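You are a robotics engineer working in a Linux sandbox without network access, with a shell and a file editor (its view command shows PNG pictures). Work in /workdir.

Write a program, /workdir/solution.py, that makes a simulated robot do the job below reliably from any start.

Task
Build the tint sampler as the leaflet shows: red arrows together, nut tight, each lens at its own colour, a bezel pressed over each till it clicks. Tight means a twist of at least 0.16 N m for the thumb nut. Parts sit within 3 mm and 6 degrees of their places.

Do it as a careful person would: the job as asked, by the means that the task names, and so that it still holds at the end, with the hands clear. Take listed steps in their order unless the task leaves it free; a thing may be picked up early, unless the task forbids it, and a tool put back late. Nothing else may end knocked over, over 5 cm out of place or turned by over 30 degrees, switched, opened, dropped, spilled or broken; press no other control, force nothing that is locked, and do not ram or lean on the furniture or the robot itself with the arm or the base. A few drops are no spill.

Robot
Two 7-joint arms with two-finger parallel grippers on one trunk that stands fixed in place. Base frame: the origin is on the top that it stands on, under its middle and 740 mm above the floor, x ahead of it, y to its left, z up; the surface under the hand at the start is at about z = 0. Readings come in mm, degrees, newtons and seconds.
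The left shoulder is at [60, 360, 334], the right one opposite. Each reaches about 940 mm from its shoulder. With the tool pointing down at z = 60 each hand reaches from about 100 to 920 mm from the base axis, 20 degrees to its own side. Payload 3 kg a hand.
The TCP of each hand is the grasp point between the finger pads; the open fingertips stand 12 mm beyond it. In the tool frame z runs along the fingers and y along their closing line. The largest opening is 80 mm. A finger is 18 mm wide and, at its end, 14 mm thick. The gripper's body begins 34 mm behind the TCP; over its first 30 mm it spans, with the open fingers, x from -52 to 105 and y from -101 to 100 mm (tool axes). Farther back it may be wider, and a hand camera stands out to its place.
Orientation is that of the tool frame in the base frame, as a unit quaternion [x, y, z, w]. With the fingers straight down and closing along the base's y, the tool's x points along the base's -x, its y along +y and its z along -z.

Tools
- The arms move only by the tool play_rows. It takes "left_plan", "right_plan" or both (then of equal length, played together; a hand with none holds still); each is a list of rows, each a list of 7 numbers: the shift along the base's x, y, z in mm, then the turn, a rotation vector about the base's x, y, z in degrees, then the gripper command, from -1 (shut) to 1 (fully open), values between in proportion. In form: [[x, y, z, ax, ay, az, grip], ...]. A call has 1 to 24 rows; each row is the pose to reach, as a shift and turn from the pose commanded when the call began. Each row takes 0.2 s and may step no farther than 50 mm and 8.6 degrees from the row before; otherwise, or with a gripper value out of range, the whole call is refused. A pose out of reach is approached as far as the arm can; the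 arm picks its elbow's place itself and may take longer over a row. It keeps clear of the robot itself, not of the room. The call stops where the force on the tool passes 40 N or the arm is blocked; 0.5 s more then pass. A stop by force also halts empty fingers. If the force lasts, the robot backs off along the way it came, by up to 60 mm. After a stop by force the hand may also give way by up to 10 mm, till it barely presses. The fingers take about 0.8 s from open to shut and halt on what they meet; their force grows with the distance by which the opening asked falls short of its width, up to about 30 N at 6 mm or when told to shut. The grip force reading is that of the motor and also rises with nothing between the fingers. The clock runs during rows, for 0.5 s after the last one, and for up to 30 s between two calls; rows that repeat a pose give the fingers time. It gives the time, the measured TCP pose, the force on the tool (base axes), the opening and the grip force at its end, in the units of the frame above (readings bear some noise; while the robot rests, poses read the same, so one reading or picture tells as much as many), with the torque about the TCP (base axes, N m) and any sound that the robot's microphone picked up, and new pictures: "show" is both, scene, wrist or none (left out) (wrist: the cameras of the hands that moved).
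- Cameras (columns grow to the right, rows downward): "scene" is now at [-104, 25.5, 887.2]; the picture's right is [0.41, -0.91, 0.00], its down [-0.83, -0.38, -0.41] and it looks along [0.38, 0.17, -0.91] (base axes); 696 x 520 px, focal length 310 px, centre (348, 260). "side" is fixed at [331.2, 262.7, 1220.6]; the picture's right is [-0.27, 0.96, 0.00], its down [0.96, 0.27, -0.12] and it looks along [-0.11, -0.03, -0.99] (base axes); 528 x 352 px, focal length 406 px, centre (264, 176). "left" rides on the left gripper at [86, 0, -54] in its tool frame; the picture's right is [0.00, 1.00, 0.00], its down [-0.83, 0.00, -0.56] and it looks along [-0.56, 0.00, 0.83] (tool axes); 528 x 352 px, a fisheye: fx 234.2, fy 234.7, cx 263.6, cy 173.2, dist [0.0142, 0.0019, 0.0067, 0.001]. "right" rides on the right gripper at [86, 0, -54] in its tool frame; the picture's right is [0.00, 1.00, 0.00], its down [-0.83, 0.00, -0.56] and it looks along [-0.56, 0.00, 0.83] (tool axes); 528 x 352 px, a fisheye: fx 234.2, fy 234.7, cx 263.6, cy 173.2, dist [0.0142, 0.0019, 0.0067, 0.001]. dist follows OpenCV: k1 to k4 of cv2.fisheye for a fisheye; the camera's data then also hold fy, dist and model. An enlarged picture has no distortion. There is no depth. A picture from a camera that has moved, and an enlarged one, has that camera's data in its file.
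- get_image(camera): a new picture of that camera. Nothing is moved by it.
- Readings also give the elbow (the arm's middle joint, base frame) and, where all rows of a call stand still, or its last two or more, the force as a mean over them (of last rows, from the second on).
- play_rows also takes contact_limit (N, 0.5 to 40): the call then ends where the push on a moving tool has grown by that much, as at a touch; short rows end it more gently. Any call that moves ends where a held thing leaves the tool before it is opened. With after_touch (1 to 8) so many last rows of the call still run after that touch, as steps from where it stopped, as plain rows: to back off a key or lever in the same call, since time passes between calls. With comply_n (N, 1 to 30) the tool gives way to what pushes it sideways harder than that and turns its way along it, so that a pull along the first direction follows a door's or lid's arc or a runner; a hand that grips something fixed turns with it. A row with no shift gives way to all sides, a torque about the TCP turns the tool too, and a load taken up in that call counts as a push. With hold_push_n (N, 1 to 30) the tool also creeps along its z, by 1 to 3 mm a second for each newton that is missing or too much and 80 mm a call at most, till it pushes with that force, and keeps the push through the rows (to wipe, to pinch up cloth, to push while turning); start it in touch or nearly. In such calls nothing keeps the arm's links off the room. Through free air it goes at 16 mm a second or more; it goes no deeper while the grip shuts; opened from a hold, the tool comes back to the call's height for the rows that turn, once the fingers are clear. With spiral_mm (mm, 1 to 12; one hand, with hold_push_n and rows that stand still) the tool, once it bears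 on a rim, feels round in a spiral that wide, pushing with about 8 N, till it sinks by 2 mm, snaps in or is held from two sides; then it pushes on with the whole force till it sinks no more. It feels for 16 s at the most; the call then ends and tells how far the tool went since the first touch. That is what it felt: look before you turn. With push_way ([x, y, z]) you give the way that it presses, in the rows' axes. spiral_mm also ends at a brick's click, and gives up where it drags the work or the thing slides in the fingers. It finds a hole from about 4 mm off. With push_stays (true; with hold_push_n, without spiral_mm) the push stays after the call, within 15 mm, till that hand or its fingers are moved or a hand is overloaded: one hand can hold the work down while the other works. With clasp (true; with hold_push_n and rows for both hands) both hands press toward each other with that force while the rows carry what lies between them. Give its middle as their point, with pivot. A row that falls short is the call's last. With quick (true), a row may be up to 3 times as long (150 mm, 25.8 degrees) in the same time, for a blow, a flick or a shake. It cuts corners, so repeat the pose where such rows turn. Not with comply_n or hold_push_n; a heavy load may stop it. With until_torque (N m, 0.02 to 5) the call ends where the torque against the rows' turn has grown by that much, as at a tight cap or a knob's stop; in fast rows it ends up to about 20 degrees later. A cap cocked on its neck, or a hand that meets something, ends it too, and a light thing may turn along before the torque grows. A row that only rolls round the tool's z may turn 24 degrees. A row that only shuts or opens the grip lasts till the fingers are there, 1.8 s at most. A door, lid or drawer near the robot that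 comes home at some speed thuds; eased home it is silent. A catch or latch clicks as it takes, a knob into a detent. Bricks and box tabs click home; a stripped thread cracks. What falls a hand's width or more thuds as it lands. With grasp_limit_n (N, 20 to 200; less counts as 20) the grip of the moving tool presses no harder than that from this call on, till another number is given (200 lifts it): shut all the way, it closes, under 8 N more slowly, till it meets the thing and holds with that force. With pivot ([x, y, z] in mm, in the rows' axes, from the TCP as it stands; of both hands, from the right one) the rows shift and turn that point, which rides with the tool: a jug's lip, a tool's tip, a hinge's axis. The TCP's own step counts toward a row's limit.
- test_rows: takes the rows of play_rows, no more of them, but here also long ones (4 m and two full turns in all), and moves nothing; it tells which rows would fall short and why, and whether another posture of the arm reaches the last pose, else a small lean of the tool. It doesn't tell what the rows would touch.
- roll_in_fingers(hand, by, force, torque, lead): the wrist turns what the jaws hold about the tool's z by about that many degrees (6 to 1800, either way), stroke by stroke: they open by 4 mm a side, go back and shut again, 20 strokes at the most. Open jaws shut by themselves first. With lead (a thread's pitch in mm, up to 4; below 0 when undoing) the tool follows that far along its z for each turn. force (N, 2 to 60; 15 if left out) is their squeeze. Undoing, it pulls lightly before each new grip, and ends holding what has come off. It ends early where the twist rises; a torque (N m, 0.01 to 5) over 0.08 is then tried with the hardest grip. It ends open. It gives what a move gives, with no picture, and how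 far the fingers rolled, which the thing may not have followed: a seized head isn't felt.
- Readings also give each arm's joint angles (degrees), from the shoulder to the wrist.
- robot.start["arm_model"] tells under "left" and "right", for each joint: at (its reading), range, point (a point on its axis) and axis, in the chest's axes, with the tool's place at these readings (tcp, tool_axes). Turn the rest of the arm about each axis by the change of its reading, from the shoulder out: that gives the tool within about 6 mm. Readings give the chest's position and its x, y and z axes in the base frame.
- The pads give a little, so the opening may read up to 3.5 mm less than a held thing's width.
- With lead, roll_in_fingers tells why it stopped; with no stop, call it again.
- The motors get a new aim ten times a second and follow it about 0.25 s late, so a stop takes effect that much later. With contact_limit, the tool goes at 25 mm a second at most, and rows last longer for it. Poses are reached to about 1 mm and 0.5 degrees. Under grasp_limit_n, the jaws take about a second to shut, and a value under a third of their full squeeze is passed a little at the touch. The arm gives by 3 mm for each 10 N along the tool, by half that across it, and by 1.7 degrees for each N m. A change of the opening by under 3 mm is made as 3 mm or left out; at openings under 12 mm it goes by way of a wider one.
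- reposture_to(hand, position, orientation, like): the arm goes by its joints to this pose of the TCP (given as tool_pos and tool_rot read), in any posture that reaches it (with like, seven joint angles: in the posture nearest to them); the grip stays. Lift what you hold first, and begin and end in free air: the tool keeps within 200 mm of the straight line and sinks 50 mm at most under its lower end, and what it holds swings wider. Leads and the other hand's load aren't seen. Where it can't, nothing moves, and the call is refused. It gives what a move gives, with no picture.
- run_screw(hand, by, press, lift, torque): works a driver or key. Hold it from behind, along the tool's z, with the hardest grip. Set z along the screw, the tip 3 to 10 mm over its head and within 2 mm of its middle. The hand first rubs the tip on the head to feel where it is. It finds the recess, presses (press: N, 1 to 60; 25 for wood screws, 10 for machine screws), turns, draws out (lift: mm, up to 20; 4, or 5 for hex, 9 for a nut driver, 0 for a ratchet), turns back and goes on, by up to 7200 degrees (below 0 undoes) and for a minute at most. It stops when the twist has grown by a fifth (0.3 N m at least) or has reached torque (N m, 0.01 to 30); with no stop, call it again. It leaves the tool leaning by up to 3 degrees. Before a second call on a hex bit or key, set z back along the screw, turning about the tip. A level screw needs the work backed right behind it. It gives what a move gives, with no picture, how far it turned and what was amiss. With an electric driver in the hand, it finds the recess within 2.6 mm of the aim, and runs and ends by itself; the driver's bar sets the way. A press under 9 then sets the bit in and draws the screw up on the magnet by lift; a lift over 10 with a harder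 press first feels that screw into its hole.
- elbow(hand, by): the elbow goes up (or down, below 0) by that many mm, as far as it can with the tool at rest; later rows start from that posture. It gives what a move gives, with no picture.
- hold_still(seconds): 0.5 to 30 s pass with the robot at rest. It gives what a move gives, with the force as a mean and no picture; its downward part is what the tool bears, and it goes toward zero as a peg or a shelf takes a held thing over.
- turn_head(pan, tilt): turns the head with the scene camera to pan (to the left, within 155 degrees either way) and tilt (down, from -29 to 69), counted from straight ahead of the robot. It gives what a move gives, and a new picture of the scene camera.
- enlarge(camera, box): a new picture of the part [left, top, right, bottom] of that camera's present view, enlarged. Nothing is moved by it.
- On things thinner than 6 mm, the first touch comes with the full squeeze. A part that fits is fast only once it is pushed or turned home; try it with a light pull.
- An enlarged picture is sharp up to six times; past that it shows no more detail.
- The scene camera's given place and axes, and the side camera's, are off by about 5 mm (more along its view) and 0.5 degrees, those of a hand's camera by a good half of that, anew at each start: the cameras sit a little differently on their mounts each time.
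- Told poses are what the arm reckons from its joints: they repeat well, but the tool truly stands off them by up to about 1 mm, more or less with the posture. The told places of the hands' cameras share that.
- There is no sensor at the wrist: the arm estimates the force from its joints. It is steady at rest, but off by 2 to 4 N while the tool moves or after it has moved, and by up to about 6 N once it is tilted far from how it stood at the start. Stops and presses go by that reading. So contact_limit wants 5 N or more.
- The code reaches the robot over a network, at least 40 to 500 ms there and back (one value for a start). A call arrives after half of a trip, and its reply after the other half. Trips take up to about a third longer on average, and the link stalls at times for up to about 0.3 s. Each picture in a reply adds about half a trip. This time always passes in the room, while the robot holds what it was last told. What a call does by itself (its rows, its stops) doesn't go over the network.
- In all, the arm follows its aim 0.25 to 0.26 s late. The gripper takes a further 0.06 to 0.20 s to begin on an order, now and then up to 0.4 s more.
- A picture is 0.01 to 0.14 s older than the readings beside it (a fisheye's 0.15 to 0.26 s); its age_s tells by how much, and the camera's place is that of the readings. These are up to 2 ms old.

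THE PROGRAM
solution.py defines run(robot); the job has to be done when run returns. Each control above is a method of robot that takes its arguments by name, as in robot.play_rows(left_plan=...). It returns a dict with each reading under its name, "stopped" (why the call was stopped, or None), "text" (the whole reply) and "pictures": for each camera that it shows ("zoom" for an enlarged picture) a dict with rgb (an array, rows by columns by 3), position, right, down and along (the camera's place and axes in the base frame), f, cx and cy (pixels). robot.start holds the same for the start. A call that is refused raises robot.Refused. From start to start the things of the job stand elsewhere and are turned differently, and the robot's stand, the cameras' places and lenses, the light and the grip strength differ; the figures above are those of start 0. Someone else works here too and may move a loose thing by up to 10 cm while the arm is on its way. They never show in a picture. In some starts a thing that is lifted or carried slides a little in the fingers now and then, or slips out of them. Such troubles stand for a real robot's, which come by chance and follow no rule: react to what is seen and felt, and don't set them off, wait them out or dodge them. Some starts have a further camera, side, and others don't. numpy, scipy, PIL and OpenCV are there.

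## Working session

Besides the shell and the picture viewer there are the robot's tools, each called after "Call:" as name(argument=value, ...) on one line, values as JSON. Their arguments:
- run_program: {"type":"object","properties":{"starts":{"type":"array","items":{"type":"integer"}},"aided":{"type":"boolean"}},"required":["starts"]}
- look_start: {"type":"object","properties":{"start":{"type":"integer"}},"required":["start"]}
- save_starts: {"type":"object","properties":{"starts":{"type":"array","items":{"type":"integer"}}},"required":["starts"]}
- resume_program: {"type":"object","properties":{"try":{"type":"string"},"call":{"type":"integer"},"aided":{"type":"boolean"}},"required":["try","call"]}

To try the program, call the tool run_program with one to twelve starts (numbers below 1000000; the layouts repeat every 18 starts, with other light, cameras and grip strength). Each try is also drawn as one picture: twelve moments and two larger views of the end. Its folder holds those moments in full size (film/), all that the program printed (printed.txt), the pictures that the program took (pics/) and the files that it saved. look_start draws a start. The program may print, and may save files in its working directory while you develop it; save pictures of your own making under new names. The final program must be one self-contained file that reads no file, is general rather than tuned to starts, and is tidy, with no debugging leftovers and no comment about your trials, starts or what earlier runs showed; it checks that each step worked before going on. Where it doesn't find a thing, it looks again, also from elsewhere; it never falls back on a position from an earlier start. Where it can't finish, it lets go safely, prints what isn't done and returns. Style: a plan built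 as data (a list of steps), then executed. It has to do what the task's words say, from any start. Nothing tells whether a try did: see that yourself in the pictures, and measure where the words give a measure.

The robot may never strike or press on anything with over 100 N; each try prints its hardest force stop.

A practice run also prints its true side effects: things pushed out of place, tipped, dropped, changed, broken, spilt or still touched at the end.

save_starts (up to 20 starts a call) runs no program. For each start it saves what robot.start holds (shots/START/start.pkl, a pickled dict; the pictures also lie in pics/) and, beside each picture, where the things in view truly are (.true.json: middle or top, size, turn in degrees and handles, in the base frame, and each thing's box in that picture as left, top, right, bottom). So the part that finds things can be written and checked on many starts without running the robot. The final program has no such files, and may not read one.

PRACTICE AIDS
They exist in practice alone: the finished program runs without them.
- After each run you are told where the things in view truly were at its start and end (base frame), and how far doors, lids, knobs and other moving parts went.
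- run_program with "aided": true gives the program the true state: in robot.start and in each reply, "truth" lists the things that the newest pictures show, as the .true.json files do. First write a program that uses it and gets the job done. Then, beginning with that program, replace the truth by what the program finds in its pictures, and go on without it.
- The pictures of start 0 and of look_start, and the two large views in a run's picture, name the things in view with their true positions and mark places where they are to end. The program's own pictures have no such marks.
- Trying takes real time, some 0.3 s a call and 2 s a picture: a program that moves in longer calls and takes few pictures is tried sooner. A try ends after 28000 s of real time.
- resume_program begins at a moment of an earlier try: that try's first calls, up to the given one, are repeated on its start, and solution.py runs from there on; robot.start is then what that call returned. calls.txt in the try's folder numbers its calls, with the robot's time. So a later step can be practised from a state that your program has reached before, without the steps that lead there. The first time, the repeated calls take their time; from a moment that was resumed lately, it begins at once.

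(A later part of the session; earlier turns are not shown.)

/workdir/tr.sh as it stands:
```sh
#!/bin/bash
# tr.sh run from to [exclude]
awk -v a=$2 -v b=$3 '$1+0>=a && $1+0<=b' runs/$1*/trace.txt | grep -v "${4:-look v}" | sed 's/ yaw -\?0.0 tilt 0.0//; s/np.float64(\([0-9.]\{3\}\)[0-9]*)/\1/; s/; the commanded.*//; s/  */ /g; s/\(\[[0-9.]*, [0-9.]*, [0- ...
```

Call:
run_program(starts=[1119,1120,1121,1105,1113,1114])

```text
start 1119: the program ran to its end; ended at 1886 s after 989 calls; force stops 0; side effects: none; picture: runs/051_start1119/film.png
truly, at the start (base frame, mm): sampler foot middle [340.0, 180.0, 29.0], turned -90.0 degrees; lens wheel middle [262.0, 570.0, 12.0], turned 131.0 degrees; tinted lens disc middle [293.0, -88.0, 23.0], turned -94.0 degrees; tinted lens disc middle [230.0, -155.0, 23.0], turned -90.0 degrees; tinted lens disc middle [300.0, -225.0, 23.0], turned -90.0 degrees; tinted lens disc middle [236.0, -16.0, 23.0], turned -87.0 degrees; tinted lens disc middle [230.0, -225.0, 23.0], turned -90.0 degrees; tinted lens disc middle [308.0, -148.0, 23.0], turned -90.0 degrees; tinted lens disc middle [230.0, -85.0, 23.0], turned -90.0 degrees; tinted lens disc middle [294.0, -23.0, 23.0], turned -93.0 degrees; thumb nut middle [499.0, 397.0, 8.0], turned -46.0 degrees; bezel ring middle [385.0, -328.0, 5.0], turned 53.0 degrees; bezel ring middle [99.0, 175.0, 5.0], turned 147.0 degrees; bezel ring middle [490.0, -354.0, 5.0], turned -98.0 degrees; bezel ring middle [116.0, -160.0, 5.0], turned -95.0 degrees; bezel ring middle [416.0, -11.0, 5.0], turned 13.0 degrees
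truly, at the end (base frame, mm): sampler foot middle [339.0, 180.0, 29.0], turned -90.0 degrees; lens wheel middle [339.0, 180.0, 34.0], turned -92.0 degrees; tinted lens disc middle [264.0, 153.0, 29.0], turned 113.0 degrees; tinted lens disc middle [305.0, 107.0, 29.0], turned -119.0 degrees; tinted lens disc middle [366.0, 105.0, 29.0], turned 102.0 degrees; tinted lens disc middle [412.0, 146.0, 29.0], turned 141.0 degrees; tinted lens disc middle [414.0, 207.0, 29.0], turned 179.0 degrees; tinted lens disc middle [373.0, 253.0, 29.0], turned -25.0 degrees; tinted lens disc middle [312.0, 255.0, 29.0], turned -48.0 degrees; tinted lens disc middle [266.0, 214.0, 29.0], turned 71.0 degrees; thumb nut middle [339.0, 180.0, 54.0], turned 28.0 degrees; bezel ring middle [312.0, 255.0, 31.0], turned 91.0 degrees; bezel ring middle [267.0, 214.0, 31.0], turned 174.0 degrees; bezel ring middle [305.0, 107.0, 31.0], turned -60.0 degrees; bezel ring middle [373.0, 252.0, 31.0], turned -155.0 degrees; bezel ring middle [414.0, 207.0, 31.0], turned -30.0 degrees
flip orange: the left arm did not reach its posture: stopped (left hand): the held thing left the tool; the commanded pose is now the measured one
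seat the orange lens: the left arm did not reach its posture: stopped (left hand): the held thing left the tool; the commanded pose is now the measured one
seat the orange lens: the right arm did not reach its posture: stopped (right hand): the held thing left the tool; the commanded pose is now the measured one
seat the blue lens: the right hand stopped: stopped in row 8 (right hand): the held thing left the tool; the commanded pose is now the measured one
seat the blue lens: dropped on purpose
seat the blue lens: dropped on purpose
press a bezel over the yellow lens: dropped on purpose
press a bezel over the brown lens: dropped on purpose
press a bezel over the brown lens: the bezel lies at its seat
press a bezel over the brown lens: the bezel did not click
press a bezel over the grey lens: dropped on purpose
press a bezel over the grey lens: the bezel did not click
press a bezel over the grey lens: the bezel has to be taken another way
press a bezel over the grey lens: the bezel has to be taken another way
The tint sampler is built.

start 1120: the program ran to its end; ended at 1142 s after 590 calls; force stops 2, the hardest at 40 N; side effects: none; picture: runs/051_start1120/film.png
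truly, at the start (base frame, mm): sampler foot middle [340.0, 180.0, 29.0], turned -90.0 degrees; lens wheel middle [263.0, 585.0, 12.0], turned -98.0 degrees; tinted lens disc middle [300.0, -85.0, 23.0], turned -90.0 degrees; tinted lens disc middle [227.0, -153.0, 23.0], turned -80.0 degrees; tinted lens disc middle [303.0, -230.0, 23.0], turned -97.0 degrees; tinted lens disc middle [236.0, -10.0, 23.0], turned -85.0 degrees; tinted lens disc middle [230.0, -225.0, 23.0], turned -90.0 degrees; tinted lens disc middle [305.0, -154.0, 23.0], turned -97.0 degrees; tinted lens disc middle [234.0, -91.0, 23.0], turned -92.0 degrees; tinted lens disc middle [296.0, -8.0, 23.0], turned -85.0 degrees; thumb nut middle [333.0, 392.0, 8.0], turned 131.0 degrees; bezel ring middle [355.0, -367.0, 5.0], turned 36.0 degrees; bezel ring middle [112.0, 82.0, 5.0], turned -117.0 degrees; bezel ring middle [658.0, -192.0, 5.0], turned -105.0 degrees; bezel ring middle [381.0, -235.0, 5.0], turned -115.0 degrees; bezel ring middle [394.0, -1.0, 5.0], turned 47.0 degrees
truly, at the end (base frame, mm): sampler foot middle [339.0, 180.0, 29.0], turned -90.0 degrees; lens wheel middle [339.0, 180.0, 34.0], turned -93.0 degrees; tinted lens disc middle [263.0, 154.0, 29.0], turned 147.0 degrees; tinted lens disc middle [304.0, 109.0, 29.0], turned -111.0 degrees; tinted lens disc middle [365.0, 105.0, 29.0], turned -79.0 degrees; tinted lens disc middle [411.0, 146.0, 29.0], turned -116.0 degrees; tinted lens disc middle [230.0, -225.0, 23.0], turned -90.0 degrees; tinted lens disc middle [305.0, -154.0, 23.0], turned -97.0 degrees; tinted lens disc middle [234.0, -91.0, 23.0], turned -92.0 degrees; tinted lens disc middle [272.0, 23.0, 9.0], turned 1.0 degrees; thumb nut middle [339.0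, 180.0, 54.0], turned 129.0 degrees; bezel ring middle [355.0, -367.0, 5.0], turned 36.0 degrees; bezel ring middle [112.0, 82.0, 5.0], turned -117.0 degrees; bezel ring middle [658.0, -192.0, 5.0], turned -105.0 degrees; bezel ring middle [381.0, -235.0, 5.0], turned -115.0 degrees; bezel ring middle [394.0, -1.0, 5.0], turned 47.0 degrees
seat the orange lens: dropped on purpose
seat the orange lens: the orange lens is not in its pocket
seat the pink lens: dropped on purpose
seat the pink lens: the fingers met something beside the pink lens
seat the pink lens: the left hand has no room there
seat the pink lens: the fingers met something beside the pink lens
seat the pink lens: the right hand has no room there
seat the pink lens: the right hand has no room there
seat the pink lens: the right hand has no room there
seat the pink lens: the fingers met something beside the pink lens
seat the pink lens: the left hand has no room there
seat the pink lens: the left hand has no room there
seat the pink lens: the left hand has no room there
seat the pink lens: the fingers met something beside the pink lens
seat the pink lens: the left hand has no room there
seat the pink lens: the left hand has no room there
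seat the pink lens: the left hand has no room there
seat the pink lens: the fingers met something beside the pink lens
seat the pink lens: the left hand has no room there
seat the pink lens: the left hand has no room there
seat the pink lens: the left hand has no room there
seat the pink lens: the fingers met something beside the pink lens
Not done: seat the pink lens; seat the purple lens; seat the blue lens; seat the green lens; press a bezel over the yellow lens; press a bezel over the orange lens; press a bezel over the brown lens; press a bezel over the grey lens; press a bezel over the pink lens; press a bezel over the purple lens; press a bezel over the blue lens; press a bezel over the green lens; leave the sampler facing as it did

start 1121: the program ran to its end; ended at 3898 s after 1735 calls; force stops 0; side effects: none; picture: runs/051_start1121/film.png
truly, at the start (base frame, mm): sampler foot middle [362.0, 161.0, 29.0], turned -93.0 degrees; lens wheel middle [317.0, 513.0, 12.0], turned -170.0 degrees; tinted lens disc middle [294.0, -83.0, 23.0], turned -96.0 degrees; tinted lens disc middle [231.0, -158.0, 23.0], turned -95.0 degrees; tinted lens disc middle [296.0, -220.0, 23.0], turned -89.0 degrees; tinted lens disc middle [230.0, -15.0, 23.0], turned -90.0 degrees; tinted lens disc middle [225.0, -229.0, 23.0], turned -90.0 degrees; tinted lens disc middle [300.0, -155.0, 23.0], turned -90.0 degrees; tinted lens disc middle [230.0, -85.0, 23.0], turned -90.0 degrees; tinted lens disc middle [296.0, -18.0, 23.0], turned -89.0 degrees; thumb nut middle [415.0, 344.0, 8.0], turned -40.0 degrees; bezel ring middle [123.0, -99.0, 5.0], turned -69.0 degrees; bezel ring middle [116.0, 167.0, 5.0], turned -168.0 degrees; bezel ring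 middle [370.0, -44.0, 5.0], turned -175.0 degrees; bezel ring middle [577.0, -223.0, 5.0], turned -63.0 degrees; bezel ring middle [450.0, -38.0, 5.0], turned 171.0 degrees
truly, at the end (base frame, mm): 
seat the orange lens: dropped on purpose
seat the orange lens: the orange lens is not in its pocket
seat the purple lens: dropped on purpose
seat the purple lens: the purple lens is not where it was
seat the purple lens: the purple lens is not where it was
seat the purple lens: the purple lens is not where it was
seat the purple lens: the purple lens is not where it was
seat the purple lens: the purple lens is not where it was
seat the purple lens: the purple lens is not where it was
seat the purple lens: the purple lens is not where it was
seat the purple lens: the purple lens is not where it was
seat the purple lens: the purple lens is not where it was
seat the purple lens: the purple lens is not where it was
seat the purple lens: the purple lens is not where it was
seat the purple lens: the purple lens is not where it was
seat the purple lens: the purple lens is not where it was
seat the purple lens: the purple lens is not where it was
seat the purple lens: the purple lens is not where it was
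seat the purple lens: the purple lens is not where it was
seat the purple lens: the purple lens is not where it was
seat the purple lens: the purple lens is not where it was
seat the purple lens: the purple lens is not where it was
Not done: seat the purple lens; seat the blue lens; seat the green lens; press a bezel over the yellow lens; press a bezel over the orange lens; press a bezel over the brown lens; press a bezel over the grey lens; press a bezel over the pink lens; press a bezel over the purple lens; press a bezel over the blue lens; press a bezel over the green lens; leave the sampler facing as it did

start 1105: the program ran to its end; ended at 4368 s after 2203 calls; force stops 0; side effects: none; picture: runs/051_start1105/film.png
truly, at the start (base frame, mm): sampler foot middle [393.0, 170.0, 29.0], turned 90.0 degrees; lens wheel middle [273.0, 563.0, 12.0], turned 17.0 degrees; tinted lens disc middle [295.0, -79.0, 23.0], turned -89.0 degrees; tinted lens disc middle [238.0, -149.0, 23.0], turned -86.0 degrees; tinted lens disc middle [300.0, -225.0, 23.0], turned -90.0 degrees; tinted lens disc middle [234.0, -10.0, 23.0], turned -95.0 degrees; tinted lens disc middle [234.0, -226.0, 23.0], turned -105.0 degrees; tinted lens disc middle [306.0, -152.0, 23.0], turned -92.0 degrees; tinted lens disc middle [223.0, -86.0, 23.0], turned -89.0 degrees; tinted lens disc middle [305.0, -14.0, 23.0], turned -88.0 degrees; thumb nut middle [489.0, 484.0, 8.0], turned 23.0 degrees; bezel ring middle [375.0, 0.0, 5.0], turned -90.0 degrees; bezel ring middle [195.0, 184.0, 5.0], turned 103.0 degrees; bezel ring middle [412.0, -90.0, 5.0], turned 119.0 degrees; bezel ring middle [94.0, -165.0, 5.0], turned 93.0 degrees; bezel ring middle [629.0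, -211.0, 5.0], turned -156.0 degrees
truly, at the end (base frame, mm): sampler foot middle [392.0, 170.0, 29.0], turned 90.0 degrees; lens wheel middle [392.0, 170.0, 34.0], turned 87.0 degrees; tinted lens disc middle [428.0, 178.0, 29.0], turned -17.0 degrees; tinted lens disc middle [426.0, 242.0, 29.0], turned -25.0 degrees; tinted lens disc middle [365.0, 245.0, 29.0], turned -95.0 degrees; tinted lens disc middle [320.0, 204.0, 29.0], turned -138.0 degrees; tinted lens disc middle [316.0, 143.0, 29.0], turned 138.0 degrees; tinted lens disc middle [357.0, 98.0, 29.0], turned -113.0 degrees; tinted lens disc middle [418.0, 94.0, 29.0], turned -68.0 degrees; tinted lens disc middle [464.0, 135.0, 29.0], turned -20.0 degrees; thumb nut middle [392.0, 170.0, 54.0], turned 67.0 degrees; bezel ring middle [468.0, 197.0, 34.0], turned 67.0 degrees; bezel ring middle [426.0, 242.0, 31.0], turned -122.0 degrees; bezel ring middle [365.0, 245.0, 31.0], turned -94.0 degrees; bezel ring middle [527.0, 144.0, 18.0], turned 27.0 degrees; bezel ring middle [320.0, 205.0, 31.0], turned 176.0 degrees
e pink lens: the pink lens is not in its pocket
seat the pink lens: the pink lens is not in its pocket
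seat the pink lens: the pink lens is not in its pocket
seat the purple lens: dropped on purpose
press a bezel over the yellow lens: dropped on purpose
press a bezel over the yellow lens: dropped on purpose
press a bezel over the orange lens: the right hand stopped: stopped in row 2 (right hand): the force on the tool changed by as much as was asked; the commanded pose now lies on the row's line, as far along as the tool got
press a bezel over the orange lens: the bezel did not click
press a bezel over the grey lens: dropped on purpose
press a bezel over the grey lens: the bezel has shifted in the fingers
press a bezel over the grey lens: the bezel has shifted in the fingers
press a bezel over the grey lens: the bezel has shifted in the fingers
press a bezel over the grey lens: the bezel has shifted in the fingers
press a bezel over the grey lens: the bezel has shifted in the fingers
press a bezel over the grey lens: the bezel does not go over the rim
press a bezel over the grey lens: the left arm did not reach its posture: stopped (left hand): the held thing left the tool; the commanded pose is now the measured one
press a bezel over the grey lens: the bezel has shifted in the fingers
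press a bezel over the grey lens: the bezel has shifted in the fingers
press a bezel over the grey lens: the bezel has shifted in the fingers
press a bezel over the grey lens: the bezel has shifted in the fingers
press a bezel over the grey lens: the bezel has shifted in the fingers
press a bezel over the grey lens: the bezel has shifted in the fingers
press a bezel over the grey lens: the bezel has shifted in the fingers
press a bezel over the grey lens: the left arm did not reach its posture: stopped (left hand): the held thing left the tool; the commanded pose is now the measured one
press a bezel over the grey lens: the bezel has shifted in the fingers
press a bezel over the grey lens: the bezel has shifted in the fingers
press a bezel over the grey lens: the right arm did not reach its posture: stopped (right hand): the held thing left the tool; the commanded pose is now the measured one
press a bezel over the grey lens: the bezel does not go over the rim
Not done: press a bezel over the grey lens; press a bezel over the pink lens; press a bezel over the purple lens; press a bezel over the blue lens; press a bezel over the green lens; leave the sampler facing as it did

start 1113: the program ran to its end; ended at 1633 s after 759 calls; force stops 0; side effects: none; picture: runs/051_start1113/film.png
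truly, at the start (base frame, mm): sampler foot middle [297.0, 261.0, 29.0], turned -93.0 degrees; lens wheel middle [353.0, 638.0, 12.0], turned 158.0 degrees; tinted lens disc middle [304.0, 17.0, 23.0], turned -85.0 degrees; tinted lens disc middle [233.0, -52.0, 23.0], turned -86.0 degrees; tinted lens disc middle [300.0, -125.0, 23.0], turned -90.0 degrees; tinted lens disc middle [230.0, 85.0, 23.0], turned -90.0 degrees; tinted lens disc middle [230.0, -125.0, 23.0], turned -90.0 degrees; tinted lens disc middle [293.0, -60.0, 23.0], turned -84.0 degrees; tinted lens disc middle [237.0, 10.0, 23.0], turned -98.0 degrees; tinted lens disc middle [297.0, 90.0, 23.0], turned -88.0 degrees; thumb nut middle [469.0, 359.0, 8.0], turned 132.0 degrees; bezel ring middle [417.0, 64.0, 5.0], turned -43.0 degrees; bezel ring middle [454.0, -207.0, 5.0], turned -151.0 degrees; bezel ring middle [314.0, -244.0, 5.0], turned -1.0 degrees; bezel ring middle [476.0, -45.0, 5.0], turned -166.0 degrees; bezel ring middle [592.0, -79.0, 5.0], turned -136.0 degrees
truly, at the end (base frame, mm): 
 near the robot's body); the commanded pose is now the measured one
take the hands clear: the left hand stopped: stopped in row 1 (left hand): the arm was blocked (arm near the robot's body); the commanded pose is now the measured one
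take the hands clear: the left hand stopped: stopped in row 1 (left hand): the arm was blocked (arm near the robot's body); the commanded pose is now the measured one
take the hands clear: the left hand stopped: stopped in row 1 (left hand): the arm was blocked (arm near the robot's body); the commanded pose is now the measured one
take the hands clear: the left hand stopped: stopped in row 1 (left hand): the arm was blocked (arm near the robot's body); the commanded pose is now the measured one
take the hands clear: the left hand stopped: stopped in row 1 (left hand): the arm was blocked (arm near the robot's body); the commanded pose is now the measured one
take the hands clear: the left hand stopped: stopped in row 1 (left hand): the arm was blocked (arm near the robot's body); the commanded pose is now the measured one
take the hands clear: the left hand stopped: stopped in row 1 (left hand): the arm was blocked (arm near the robot's body); the commanded pose is now the measured one
take the hands clear: the left hand stopped: stopped in row 1 (left hand): the arm was blocked (arm near the robot's body); the commanded pose is now the measured one
take the hands clear: the left hand stopped: stopped in row 1 (left hand): the arm was blocked (arm near the robot's body); the commanded pose is now the measured one
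take the hands clear: the left hand stopped: stopped in row 1 (left hand): the arm was blocked (arm near the robot's body); the commanded pose is now the measured one
take the hands clear: the left hand stopped: stopped in row 1 (left hand): the arm was blocked (arm near the robot's body); the commanded pose is now the measured one
take the hands clear: the left hand stopped: stopped in row 1 (left hand): the arm was blocked (arm near the robot's body); the commanded pose is now the measured one
Not done: seat the grey lens; seat the pink lens; seat the purple lens; seat the blue lens; seat the green lens; press a bezel over the yellow lens; press a bezel over the orange lens; press a bezel over the brown lens; press a bezel over the grey lens; press a bezel over the pink lens; press a bezel over the purple lens; press a bezel over the blue lens; press a bezel over the green lens; leave the sampler facing as it did

start 1114: the program ran to its end; ended at 1915 s after 1065 calls; force stops 0; side effects: none; picture: runs/051_start1114/film.png
truly, at the start (base frame, mm): sampler foot middle [340.0, 180.0, 29.0], turned -90.0 degrees; lens wheel middle [369.0, 546.0, 12.0], turned -74.0 degrees; tinted lens disc middle [300.0, -85.0, 23.0], turned -90.0 degrees; tinted lens disc middle [223.0, -148.0, 23.0], turned -94.0 degrees; tinted lens disc middle [299.0, -229.0, 23.0], turned -94.0 degrees; tinted lens disc middle [230.0, -15.0, 23.0], turned -90.0 degrees; tinted lens disc middle [234.0, -228.0, 23.0], turned -93.0 degrees; tinted lens disc middle [295.0, -156.0, 23.0], turned -92.0 degrees; tinted lens disc middle [230.0, -85.0, 23.0], turned -90.0 degrees; tinted lens disc middle [303.0, -19.0, 23.0], turned -92.0 degrees; thumb nut middle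 [506.0, 244.0, 8.0], turned 2.0 degrees; bezel ring middle [380.0, -3.0, 5.0], turned -89.0 degrees; bezel ring middle [375.0, -80.0, 5.0], turned -90.0 degrees; bezel ring middle [398.0, -294.0, 5.0], turned -166.0 degrees; bezel ring middle [512.0, -153.0, 5.0], turned -73.0 degrees; bezel ring middle [621.0, -237.0, 5.0], turned -3.0 degrees
truly, at the end (base frame, mm): sampler foot middle [339.0, 181.0, 29.0], turned -90.0 degrees; lens wheel middle [339.0, 181.0, 34.0], turned -89.0 degrees; tinted lens disc middle [266.0, 149.0, 29.0], turned -173.0 degrees; tinted lens disc middle [310.0, 106.0, 29.0], turned 10.0 degrees; tinted lens disc middle [371.0, 107.0, 29.0], turned -165.0 degrees; tinted lens disc middle [414.0, 152.0, 29.0], turned 79.0 degrees; tinted lens disc middle [413.0, 213.0, 29.0], turned 173.0 degrees; tinted lens disc middle [368.0, 255.0, 29.0], turned 178.0 degrees; tinted lens disc middle [307.0, 254.0, 29.0], turned 149.0 degrees; tinted lens disc middle [265.0, 210.0, 29.0], turned -91.0 degrees; thumb nut middle [339.0, 181.0, 54.0], turned -88.0 degrees; bezel ring middle [266.0, 149.0, 31.0], turned 3.0 degrees; bezel ring middle [265.0, 210.0, 31.0], turned 151.0 degrees; bezel ring middle [310.0, 106.0, 31.0], turned -90.0 degrees; bezel ring middle [371.0, 108.0, 31.0], turned 33.0 degrees; bezel ring middle [414.0, 152.0, 31.0], turned 92.0 degrees
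seat the yellow lens: dropped on purpose
seat the brown lens: dropped on purpose
seat the green lens: dropped on purpose
press a bezel over the yellow lens: dropped on purpose
press a bezel over the yellow lens: dropped on purpose
press a bezel over the orange lens: dropped on purpose
press a bezel over the pink lens: the right arm did not reach its posture: stopped (right hand): the held thing left the tool; the commanded pose is now the measured one
press a bezel over the blue lens: the bezel has to be taken another way
The tint sampler is built.
```

```bash
cd /workdir; grep -n "blocked" runs/051_start1113/trace.txt | head -3 | cut -c1-120; T=$(grep -m1 "blocked" runs/051_start1113/trace.txt | awk '{print $1}'); W=200 ./tr.sh 051_start1113 $(python -c "print($T-60)") $(python -c "print($T+8)") | head -40; grep -c blocked runs/051_start1113/trace.txt; grep "STEP\|DROP\|SETBACK" runs/051_start1113/trace.txt | cut -c1-110 | uniq -f1 -w40 | head -40
```

```text
283:1567.8    ! call 703 play_rows stopped in row 1 (left hand): the arm was blocked (arm near the robot's body); the co
284:1567.8    SETBACK the left hand stopped: stopped in row 1 (left hand): the arm was blocked (arm near the robot's bod
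285:1569.1    ! call 704 play_rows stopped in row 1 (left hand): the arm was blocked (arm near the robot's body); the co
1509.9 travel left merit 12.6 [224. 228. 90.] yaw 10 [-24. 11. 76. 162. 144. -18. -84.]
1521.3 wheel [297.25 260.52 22.85] yaw -179.0 tilt 0.0 sup 0.81
1521.3 pocket [4.01 0.89 2.09] yaw 0.0 tilt 9.6 0.49 0.69 v060_pocket
1532.1 travel left merit 14.2 [224. 229. 90.] yaw 88 [ 100. 10. -74. 162. -146. -18. -98.]
1542.5 SETBACK the grey lens is not in its pocket call 690
1546.4 travel left merit 19.3 [220. 228. 90.] yaw 0 [ 99. 9. -70. 162. -150. -18. -180.]
1547.8 wheel [297.49 260.93 22.95] yaw -178.9 tilt 0.0 sup 0.75
1547.8 pocket [ 1.7 -3.55 2.03] yaw 0.2 tilt 10.7 0.61 0.7 v061_pocket
1556.0 travel left merit 13.5 [224. 229. 90.] yaw -168 [ 102. 11. -75. 162. -144. -18. 4.]
1567.8 ! call 703 play_rows stopped in row 1 (left hand): the arm was blocked (arm near the robot's body)
1567.8 SETBACK the left hand stopped: stopped in row 1 (left hand): the arm was blocked (arm near the robot's body)
1569.1 ! call 704 play_rows stopped in row 1 (left hand): the arm was blocked (arm near the robot's body)
1569.1 SETBACK the left hand stopped: stopped in row 1 (left hand): the arm was blocked (arm near the robot's body)
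1570.4 ! call 705 play_rows stopped in row 1 (left hand): the arm was blocked (arm near the robot's body)
1570.4 SETBACK the left hand stopped: stopped in row 1 (left hand): the arm was blocked (arm near the robot's body)
1571.7 ! call 706 play_rows stopped in row 1 (left hand): the arm was blocked (arm near the robot's body)
1571.7 SETBACK the left hand stopped: stopped in row 1 (left hand): the arm was blocked (arm near the robot's body)
1573.0 ! call 707 play_rows stopped in row 1 (left hand): the arm was blocked (arm near the robot's body)
1573.0 SETBACK the left hand stopped: stopped in row 1 (left hand): the arm was blocked (arm near the robot's body)
1574.3 ! call 708 play_rows stopped in row 1 (left hand): the arm was blocked (arm near the robot's body)
1574.3 SETBACK the left hand stopped: stopped in row 1 (left hand): the arm was blocked (arm near the robot's body)
1575.6 ! call 709 play_rows stopped in row 1 (left hand): the arm was blocked (arm near the robot's body)
1575.6 SETBACK the left hand stopped: stopped in row 1 (left hand): the arm was blocked (arm near the robot's body)
106
   0.0 == STEP get the hands ready call 0
  16.9 == STEP put the wheel on the foot, arrows together call 9
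  96.3 == STEP screw the thumb nut tight call 52
 353.2 == STEP flip purple call 165
 403.8 == STEP flip green call 180
 454.8 == STEP seat the yellow lens call 199
 477.2   DROP yellow lens [369. 228.  90.] from sampler 80
 481.7    SETBACK dropped on purpose call 211
 532.8 == STEP seat the orange lens call 232
 565.3 == STEP seat the brown lens call 248
 582.4   DROP brown lens [264. 179.  90.] from sampler 89
 587.2    SETBACK dropped on purpose call 259
 665.7 == STEP seat the grey lens call 294
 684.5   DROP grey lens [223. 231.  91.] from sampler 81
 689.2    SETBACK dropped on purpose call 306
 807.9    SETBACK the grey lens is not in its pocket call 362
1567.8    SETBACK the left hand stopped: stopped in row 1 (left hand): the arm was blocked (arm near the robot
1583.2 == STEP leave the sampler facing as it did call 715
1584.5    SETBACK the left hand stopped: stopped in row 1 (left hand): the arm was blocked (arm near the robot
1608.1 == STEP take the hands clear call 735
1609.3    SETBACK the left hand stopped: stopped in row 1 (left hand): the arm was blocked (arm near the robot
```

```bash
cd /workdir; grep "STEP\|DROP\|SETBACK\|FIT" runs/051_start1105/trace.txt | cut -c1-130 | awk '/seat the brown/{f=1} f' | head -42
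```

```text
 846.0 == STEP seat the brown lens call 434
 877.7   FIT brown lens [ 0.07 -0.46  3.06] tilt 0.2
 877.7 == STEP seat the grey lens call 452
 895.2   DROP grey lens [459. 166.  90.] from sampler 67
 899.3    SETBACK dropped on purpose call 464
1062.8    SETBACK the grey lens lies at its seat call 532
1098.5   FIT grey lens [ 3.17 -4.17  5.49] tilt 0.0
1098.5 == STEP seat the pink lens call 552
1185.2    SETBACK the pink lens is not in its pocket call 603
1251.4    SETBACK the pink lens is not in its pocket call 642
1312.3    SETBACK the pink lens is not in its pocket call 681
1430.3    SETBACK the pink lens is not in its pocket call 738
1503.5    SETBACK the pink lens is not in its pocket call 780
1573.5    SETBACK the pink lens is not in its pocket call 823
1643.0    SETBACK the pink lens is not in its pocket call 861
1759.2    SETBACK the pink lens is not in its pocket call 918
1784.9   FIT pink lens [ 0.3  -0.62  4.92] tilt 13.4
1784.9 == STEP seat the purple lens call 932
1814.1   DROP purple lens [400.  60.  90.] from sampler 111
1819.2    SETBACK dropped on purpose call 947
2041.5   FIT purple lens [0.06 0.59 3.03] tilt 0.3
2041.5 == STEP seat the blue lens call 1045
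2070.8   FIT blue lens [-0.15  0.1   2.77] tilt 0.2
2070.8 == STEP seat the green lens call 1061
2107.0   FIT green lens [ 0.62 -0.06  2.08] tilt 0.2
2107.0 == STEP press a bezel over the yellow lens call 1079
2124.5   DROP bezel [379. 130. 116.] from sampler 43
2129.1    SETBACK dropped on purpose call 1091
2222.7   DROP bezel [307. 177. 114.] from sampler 86
2227.1    SETBACK dropped on purpose call 1139
2299.2   FIT bezel [ 0.8  -0.01 -0.09] tilt 0.0
2299.2 == STEP press a bezel over the orange lens call 1176
2404.9    SETBACK the right hand stopped: stopped in row 2 (right hand): the force on the tool changed by as much as was asked; th
2424.1    SETBACK the bezel did not click call 1243
2468.8   FIT bezel [-0.27  0.19 -0.15] tilt 0.0
2468.8 == STEP press a bezel over the brown lens call 1268
2521.6   FIT bezel [ 0.45  0.65 -0.14] tilt 0.0
2521.6 == STEP press a bezel over the grey lens call 1294
2550.3   DROP bezel [466. 198.  89.] from sampler 80
2554.8    SETBACK dropped on purpose call 1311
2669.7    SETBACK the bezel has shifted in the fingers call 1368
2722.4    SETBACK the bezel has shifted in the fingers call 1391
```

```bash
cd /workdir; ls; wc -l src/*.py; ls runs | tail -20
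```

```text
__pycache__
bezels.json
build.py
dev.py
e1.py
e10.py
e11.py
e12.py
e2.py
e3.py
e4.py
e5.py
e6.py
e7.py
e8.py
e9.py
ed.py
ends.py
lay.py
m1.pkl
m1.py
m10.py
m11.py
m12.py
m13.py
m2.py
m3.py
m4.py
m5.py
m52.pkl
m54.pkl
m6.py
m7.py
m8.py
m9.py
meas.py
mont.py
o0.txt
o1.txt
pics
runs
selfc.py
shots
solution.py
src
src_041
src_045
src_046
src_050
start0
t1.py
t10.py
t11.py
t12.py
t13.py
t14.py
t15.py
t16.py
t17.py
t18.py
t19.py
t2.py
t20.py
t21.py
t22.py
t23.py
t24.py
t25.py
t26.py
t27.py
t28.py
t29.py
t3.py
t30.py
t31.py
t32.py
t33.py
t34.py
t35.py
t36.py
t37.py
t38.py
t39.py
t4.py
t40.py
t41.py
t42.py
t43.py
t44.py
t45.py
t46.py
t47.py
t48.py
t49.py
t5.py
t50.py
t51.py
t52.py
t53.py
t54.py
t55.py
t56.py
t57.py
t58.py
t59.py
t6.py
t60.py
t61.py
t7.py
t8.py
t9.py
tr.sh
v
x1.py
x10.py
x2.py
x3.py
x4.py
x5.py
x6.py
x7.py
x8.py
x9.py
xcommon.py
xl.py
xres.py
   101 src/a_head.py
   181 src/b_view.py
   113 src/c_parts.py
   242 src/d_find.py
   104 src/e_arm.py
   215 src/f_hand.py
   201 src/g_room.py
   195 src/h_stock.py
   280 src/i_handle.py
   339 src/j_job.py
    55 src/z_debug.py
  2026 total
049_start30
049_start33
049_start4
049_start5
049_start7
049_start9
050_start18
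050_start19
050_start2
050_start3
050_start30
050_start33
050_start4
050_start7
051_start1105
051_start1113
051_start1114
051_start1119
051_start1120
051_start1121
```

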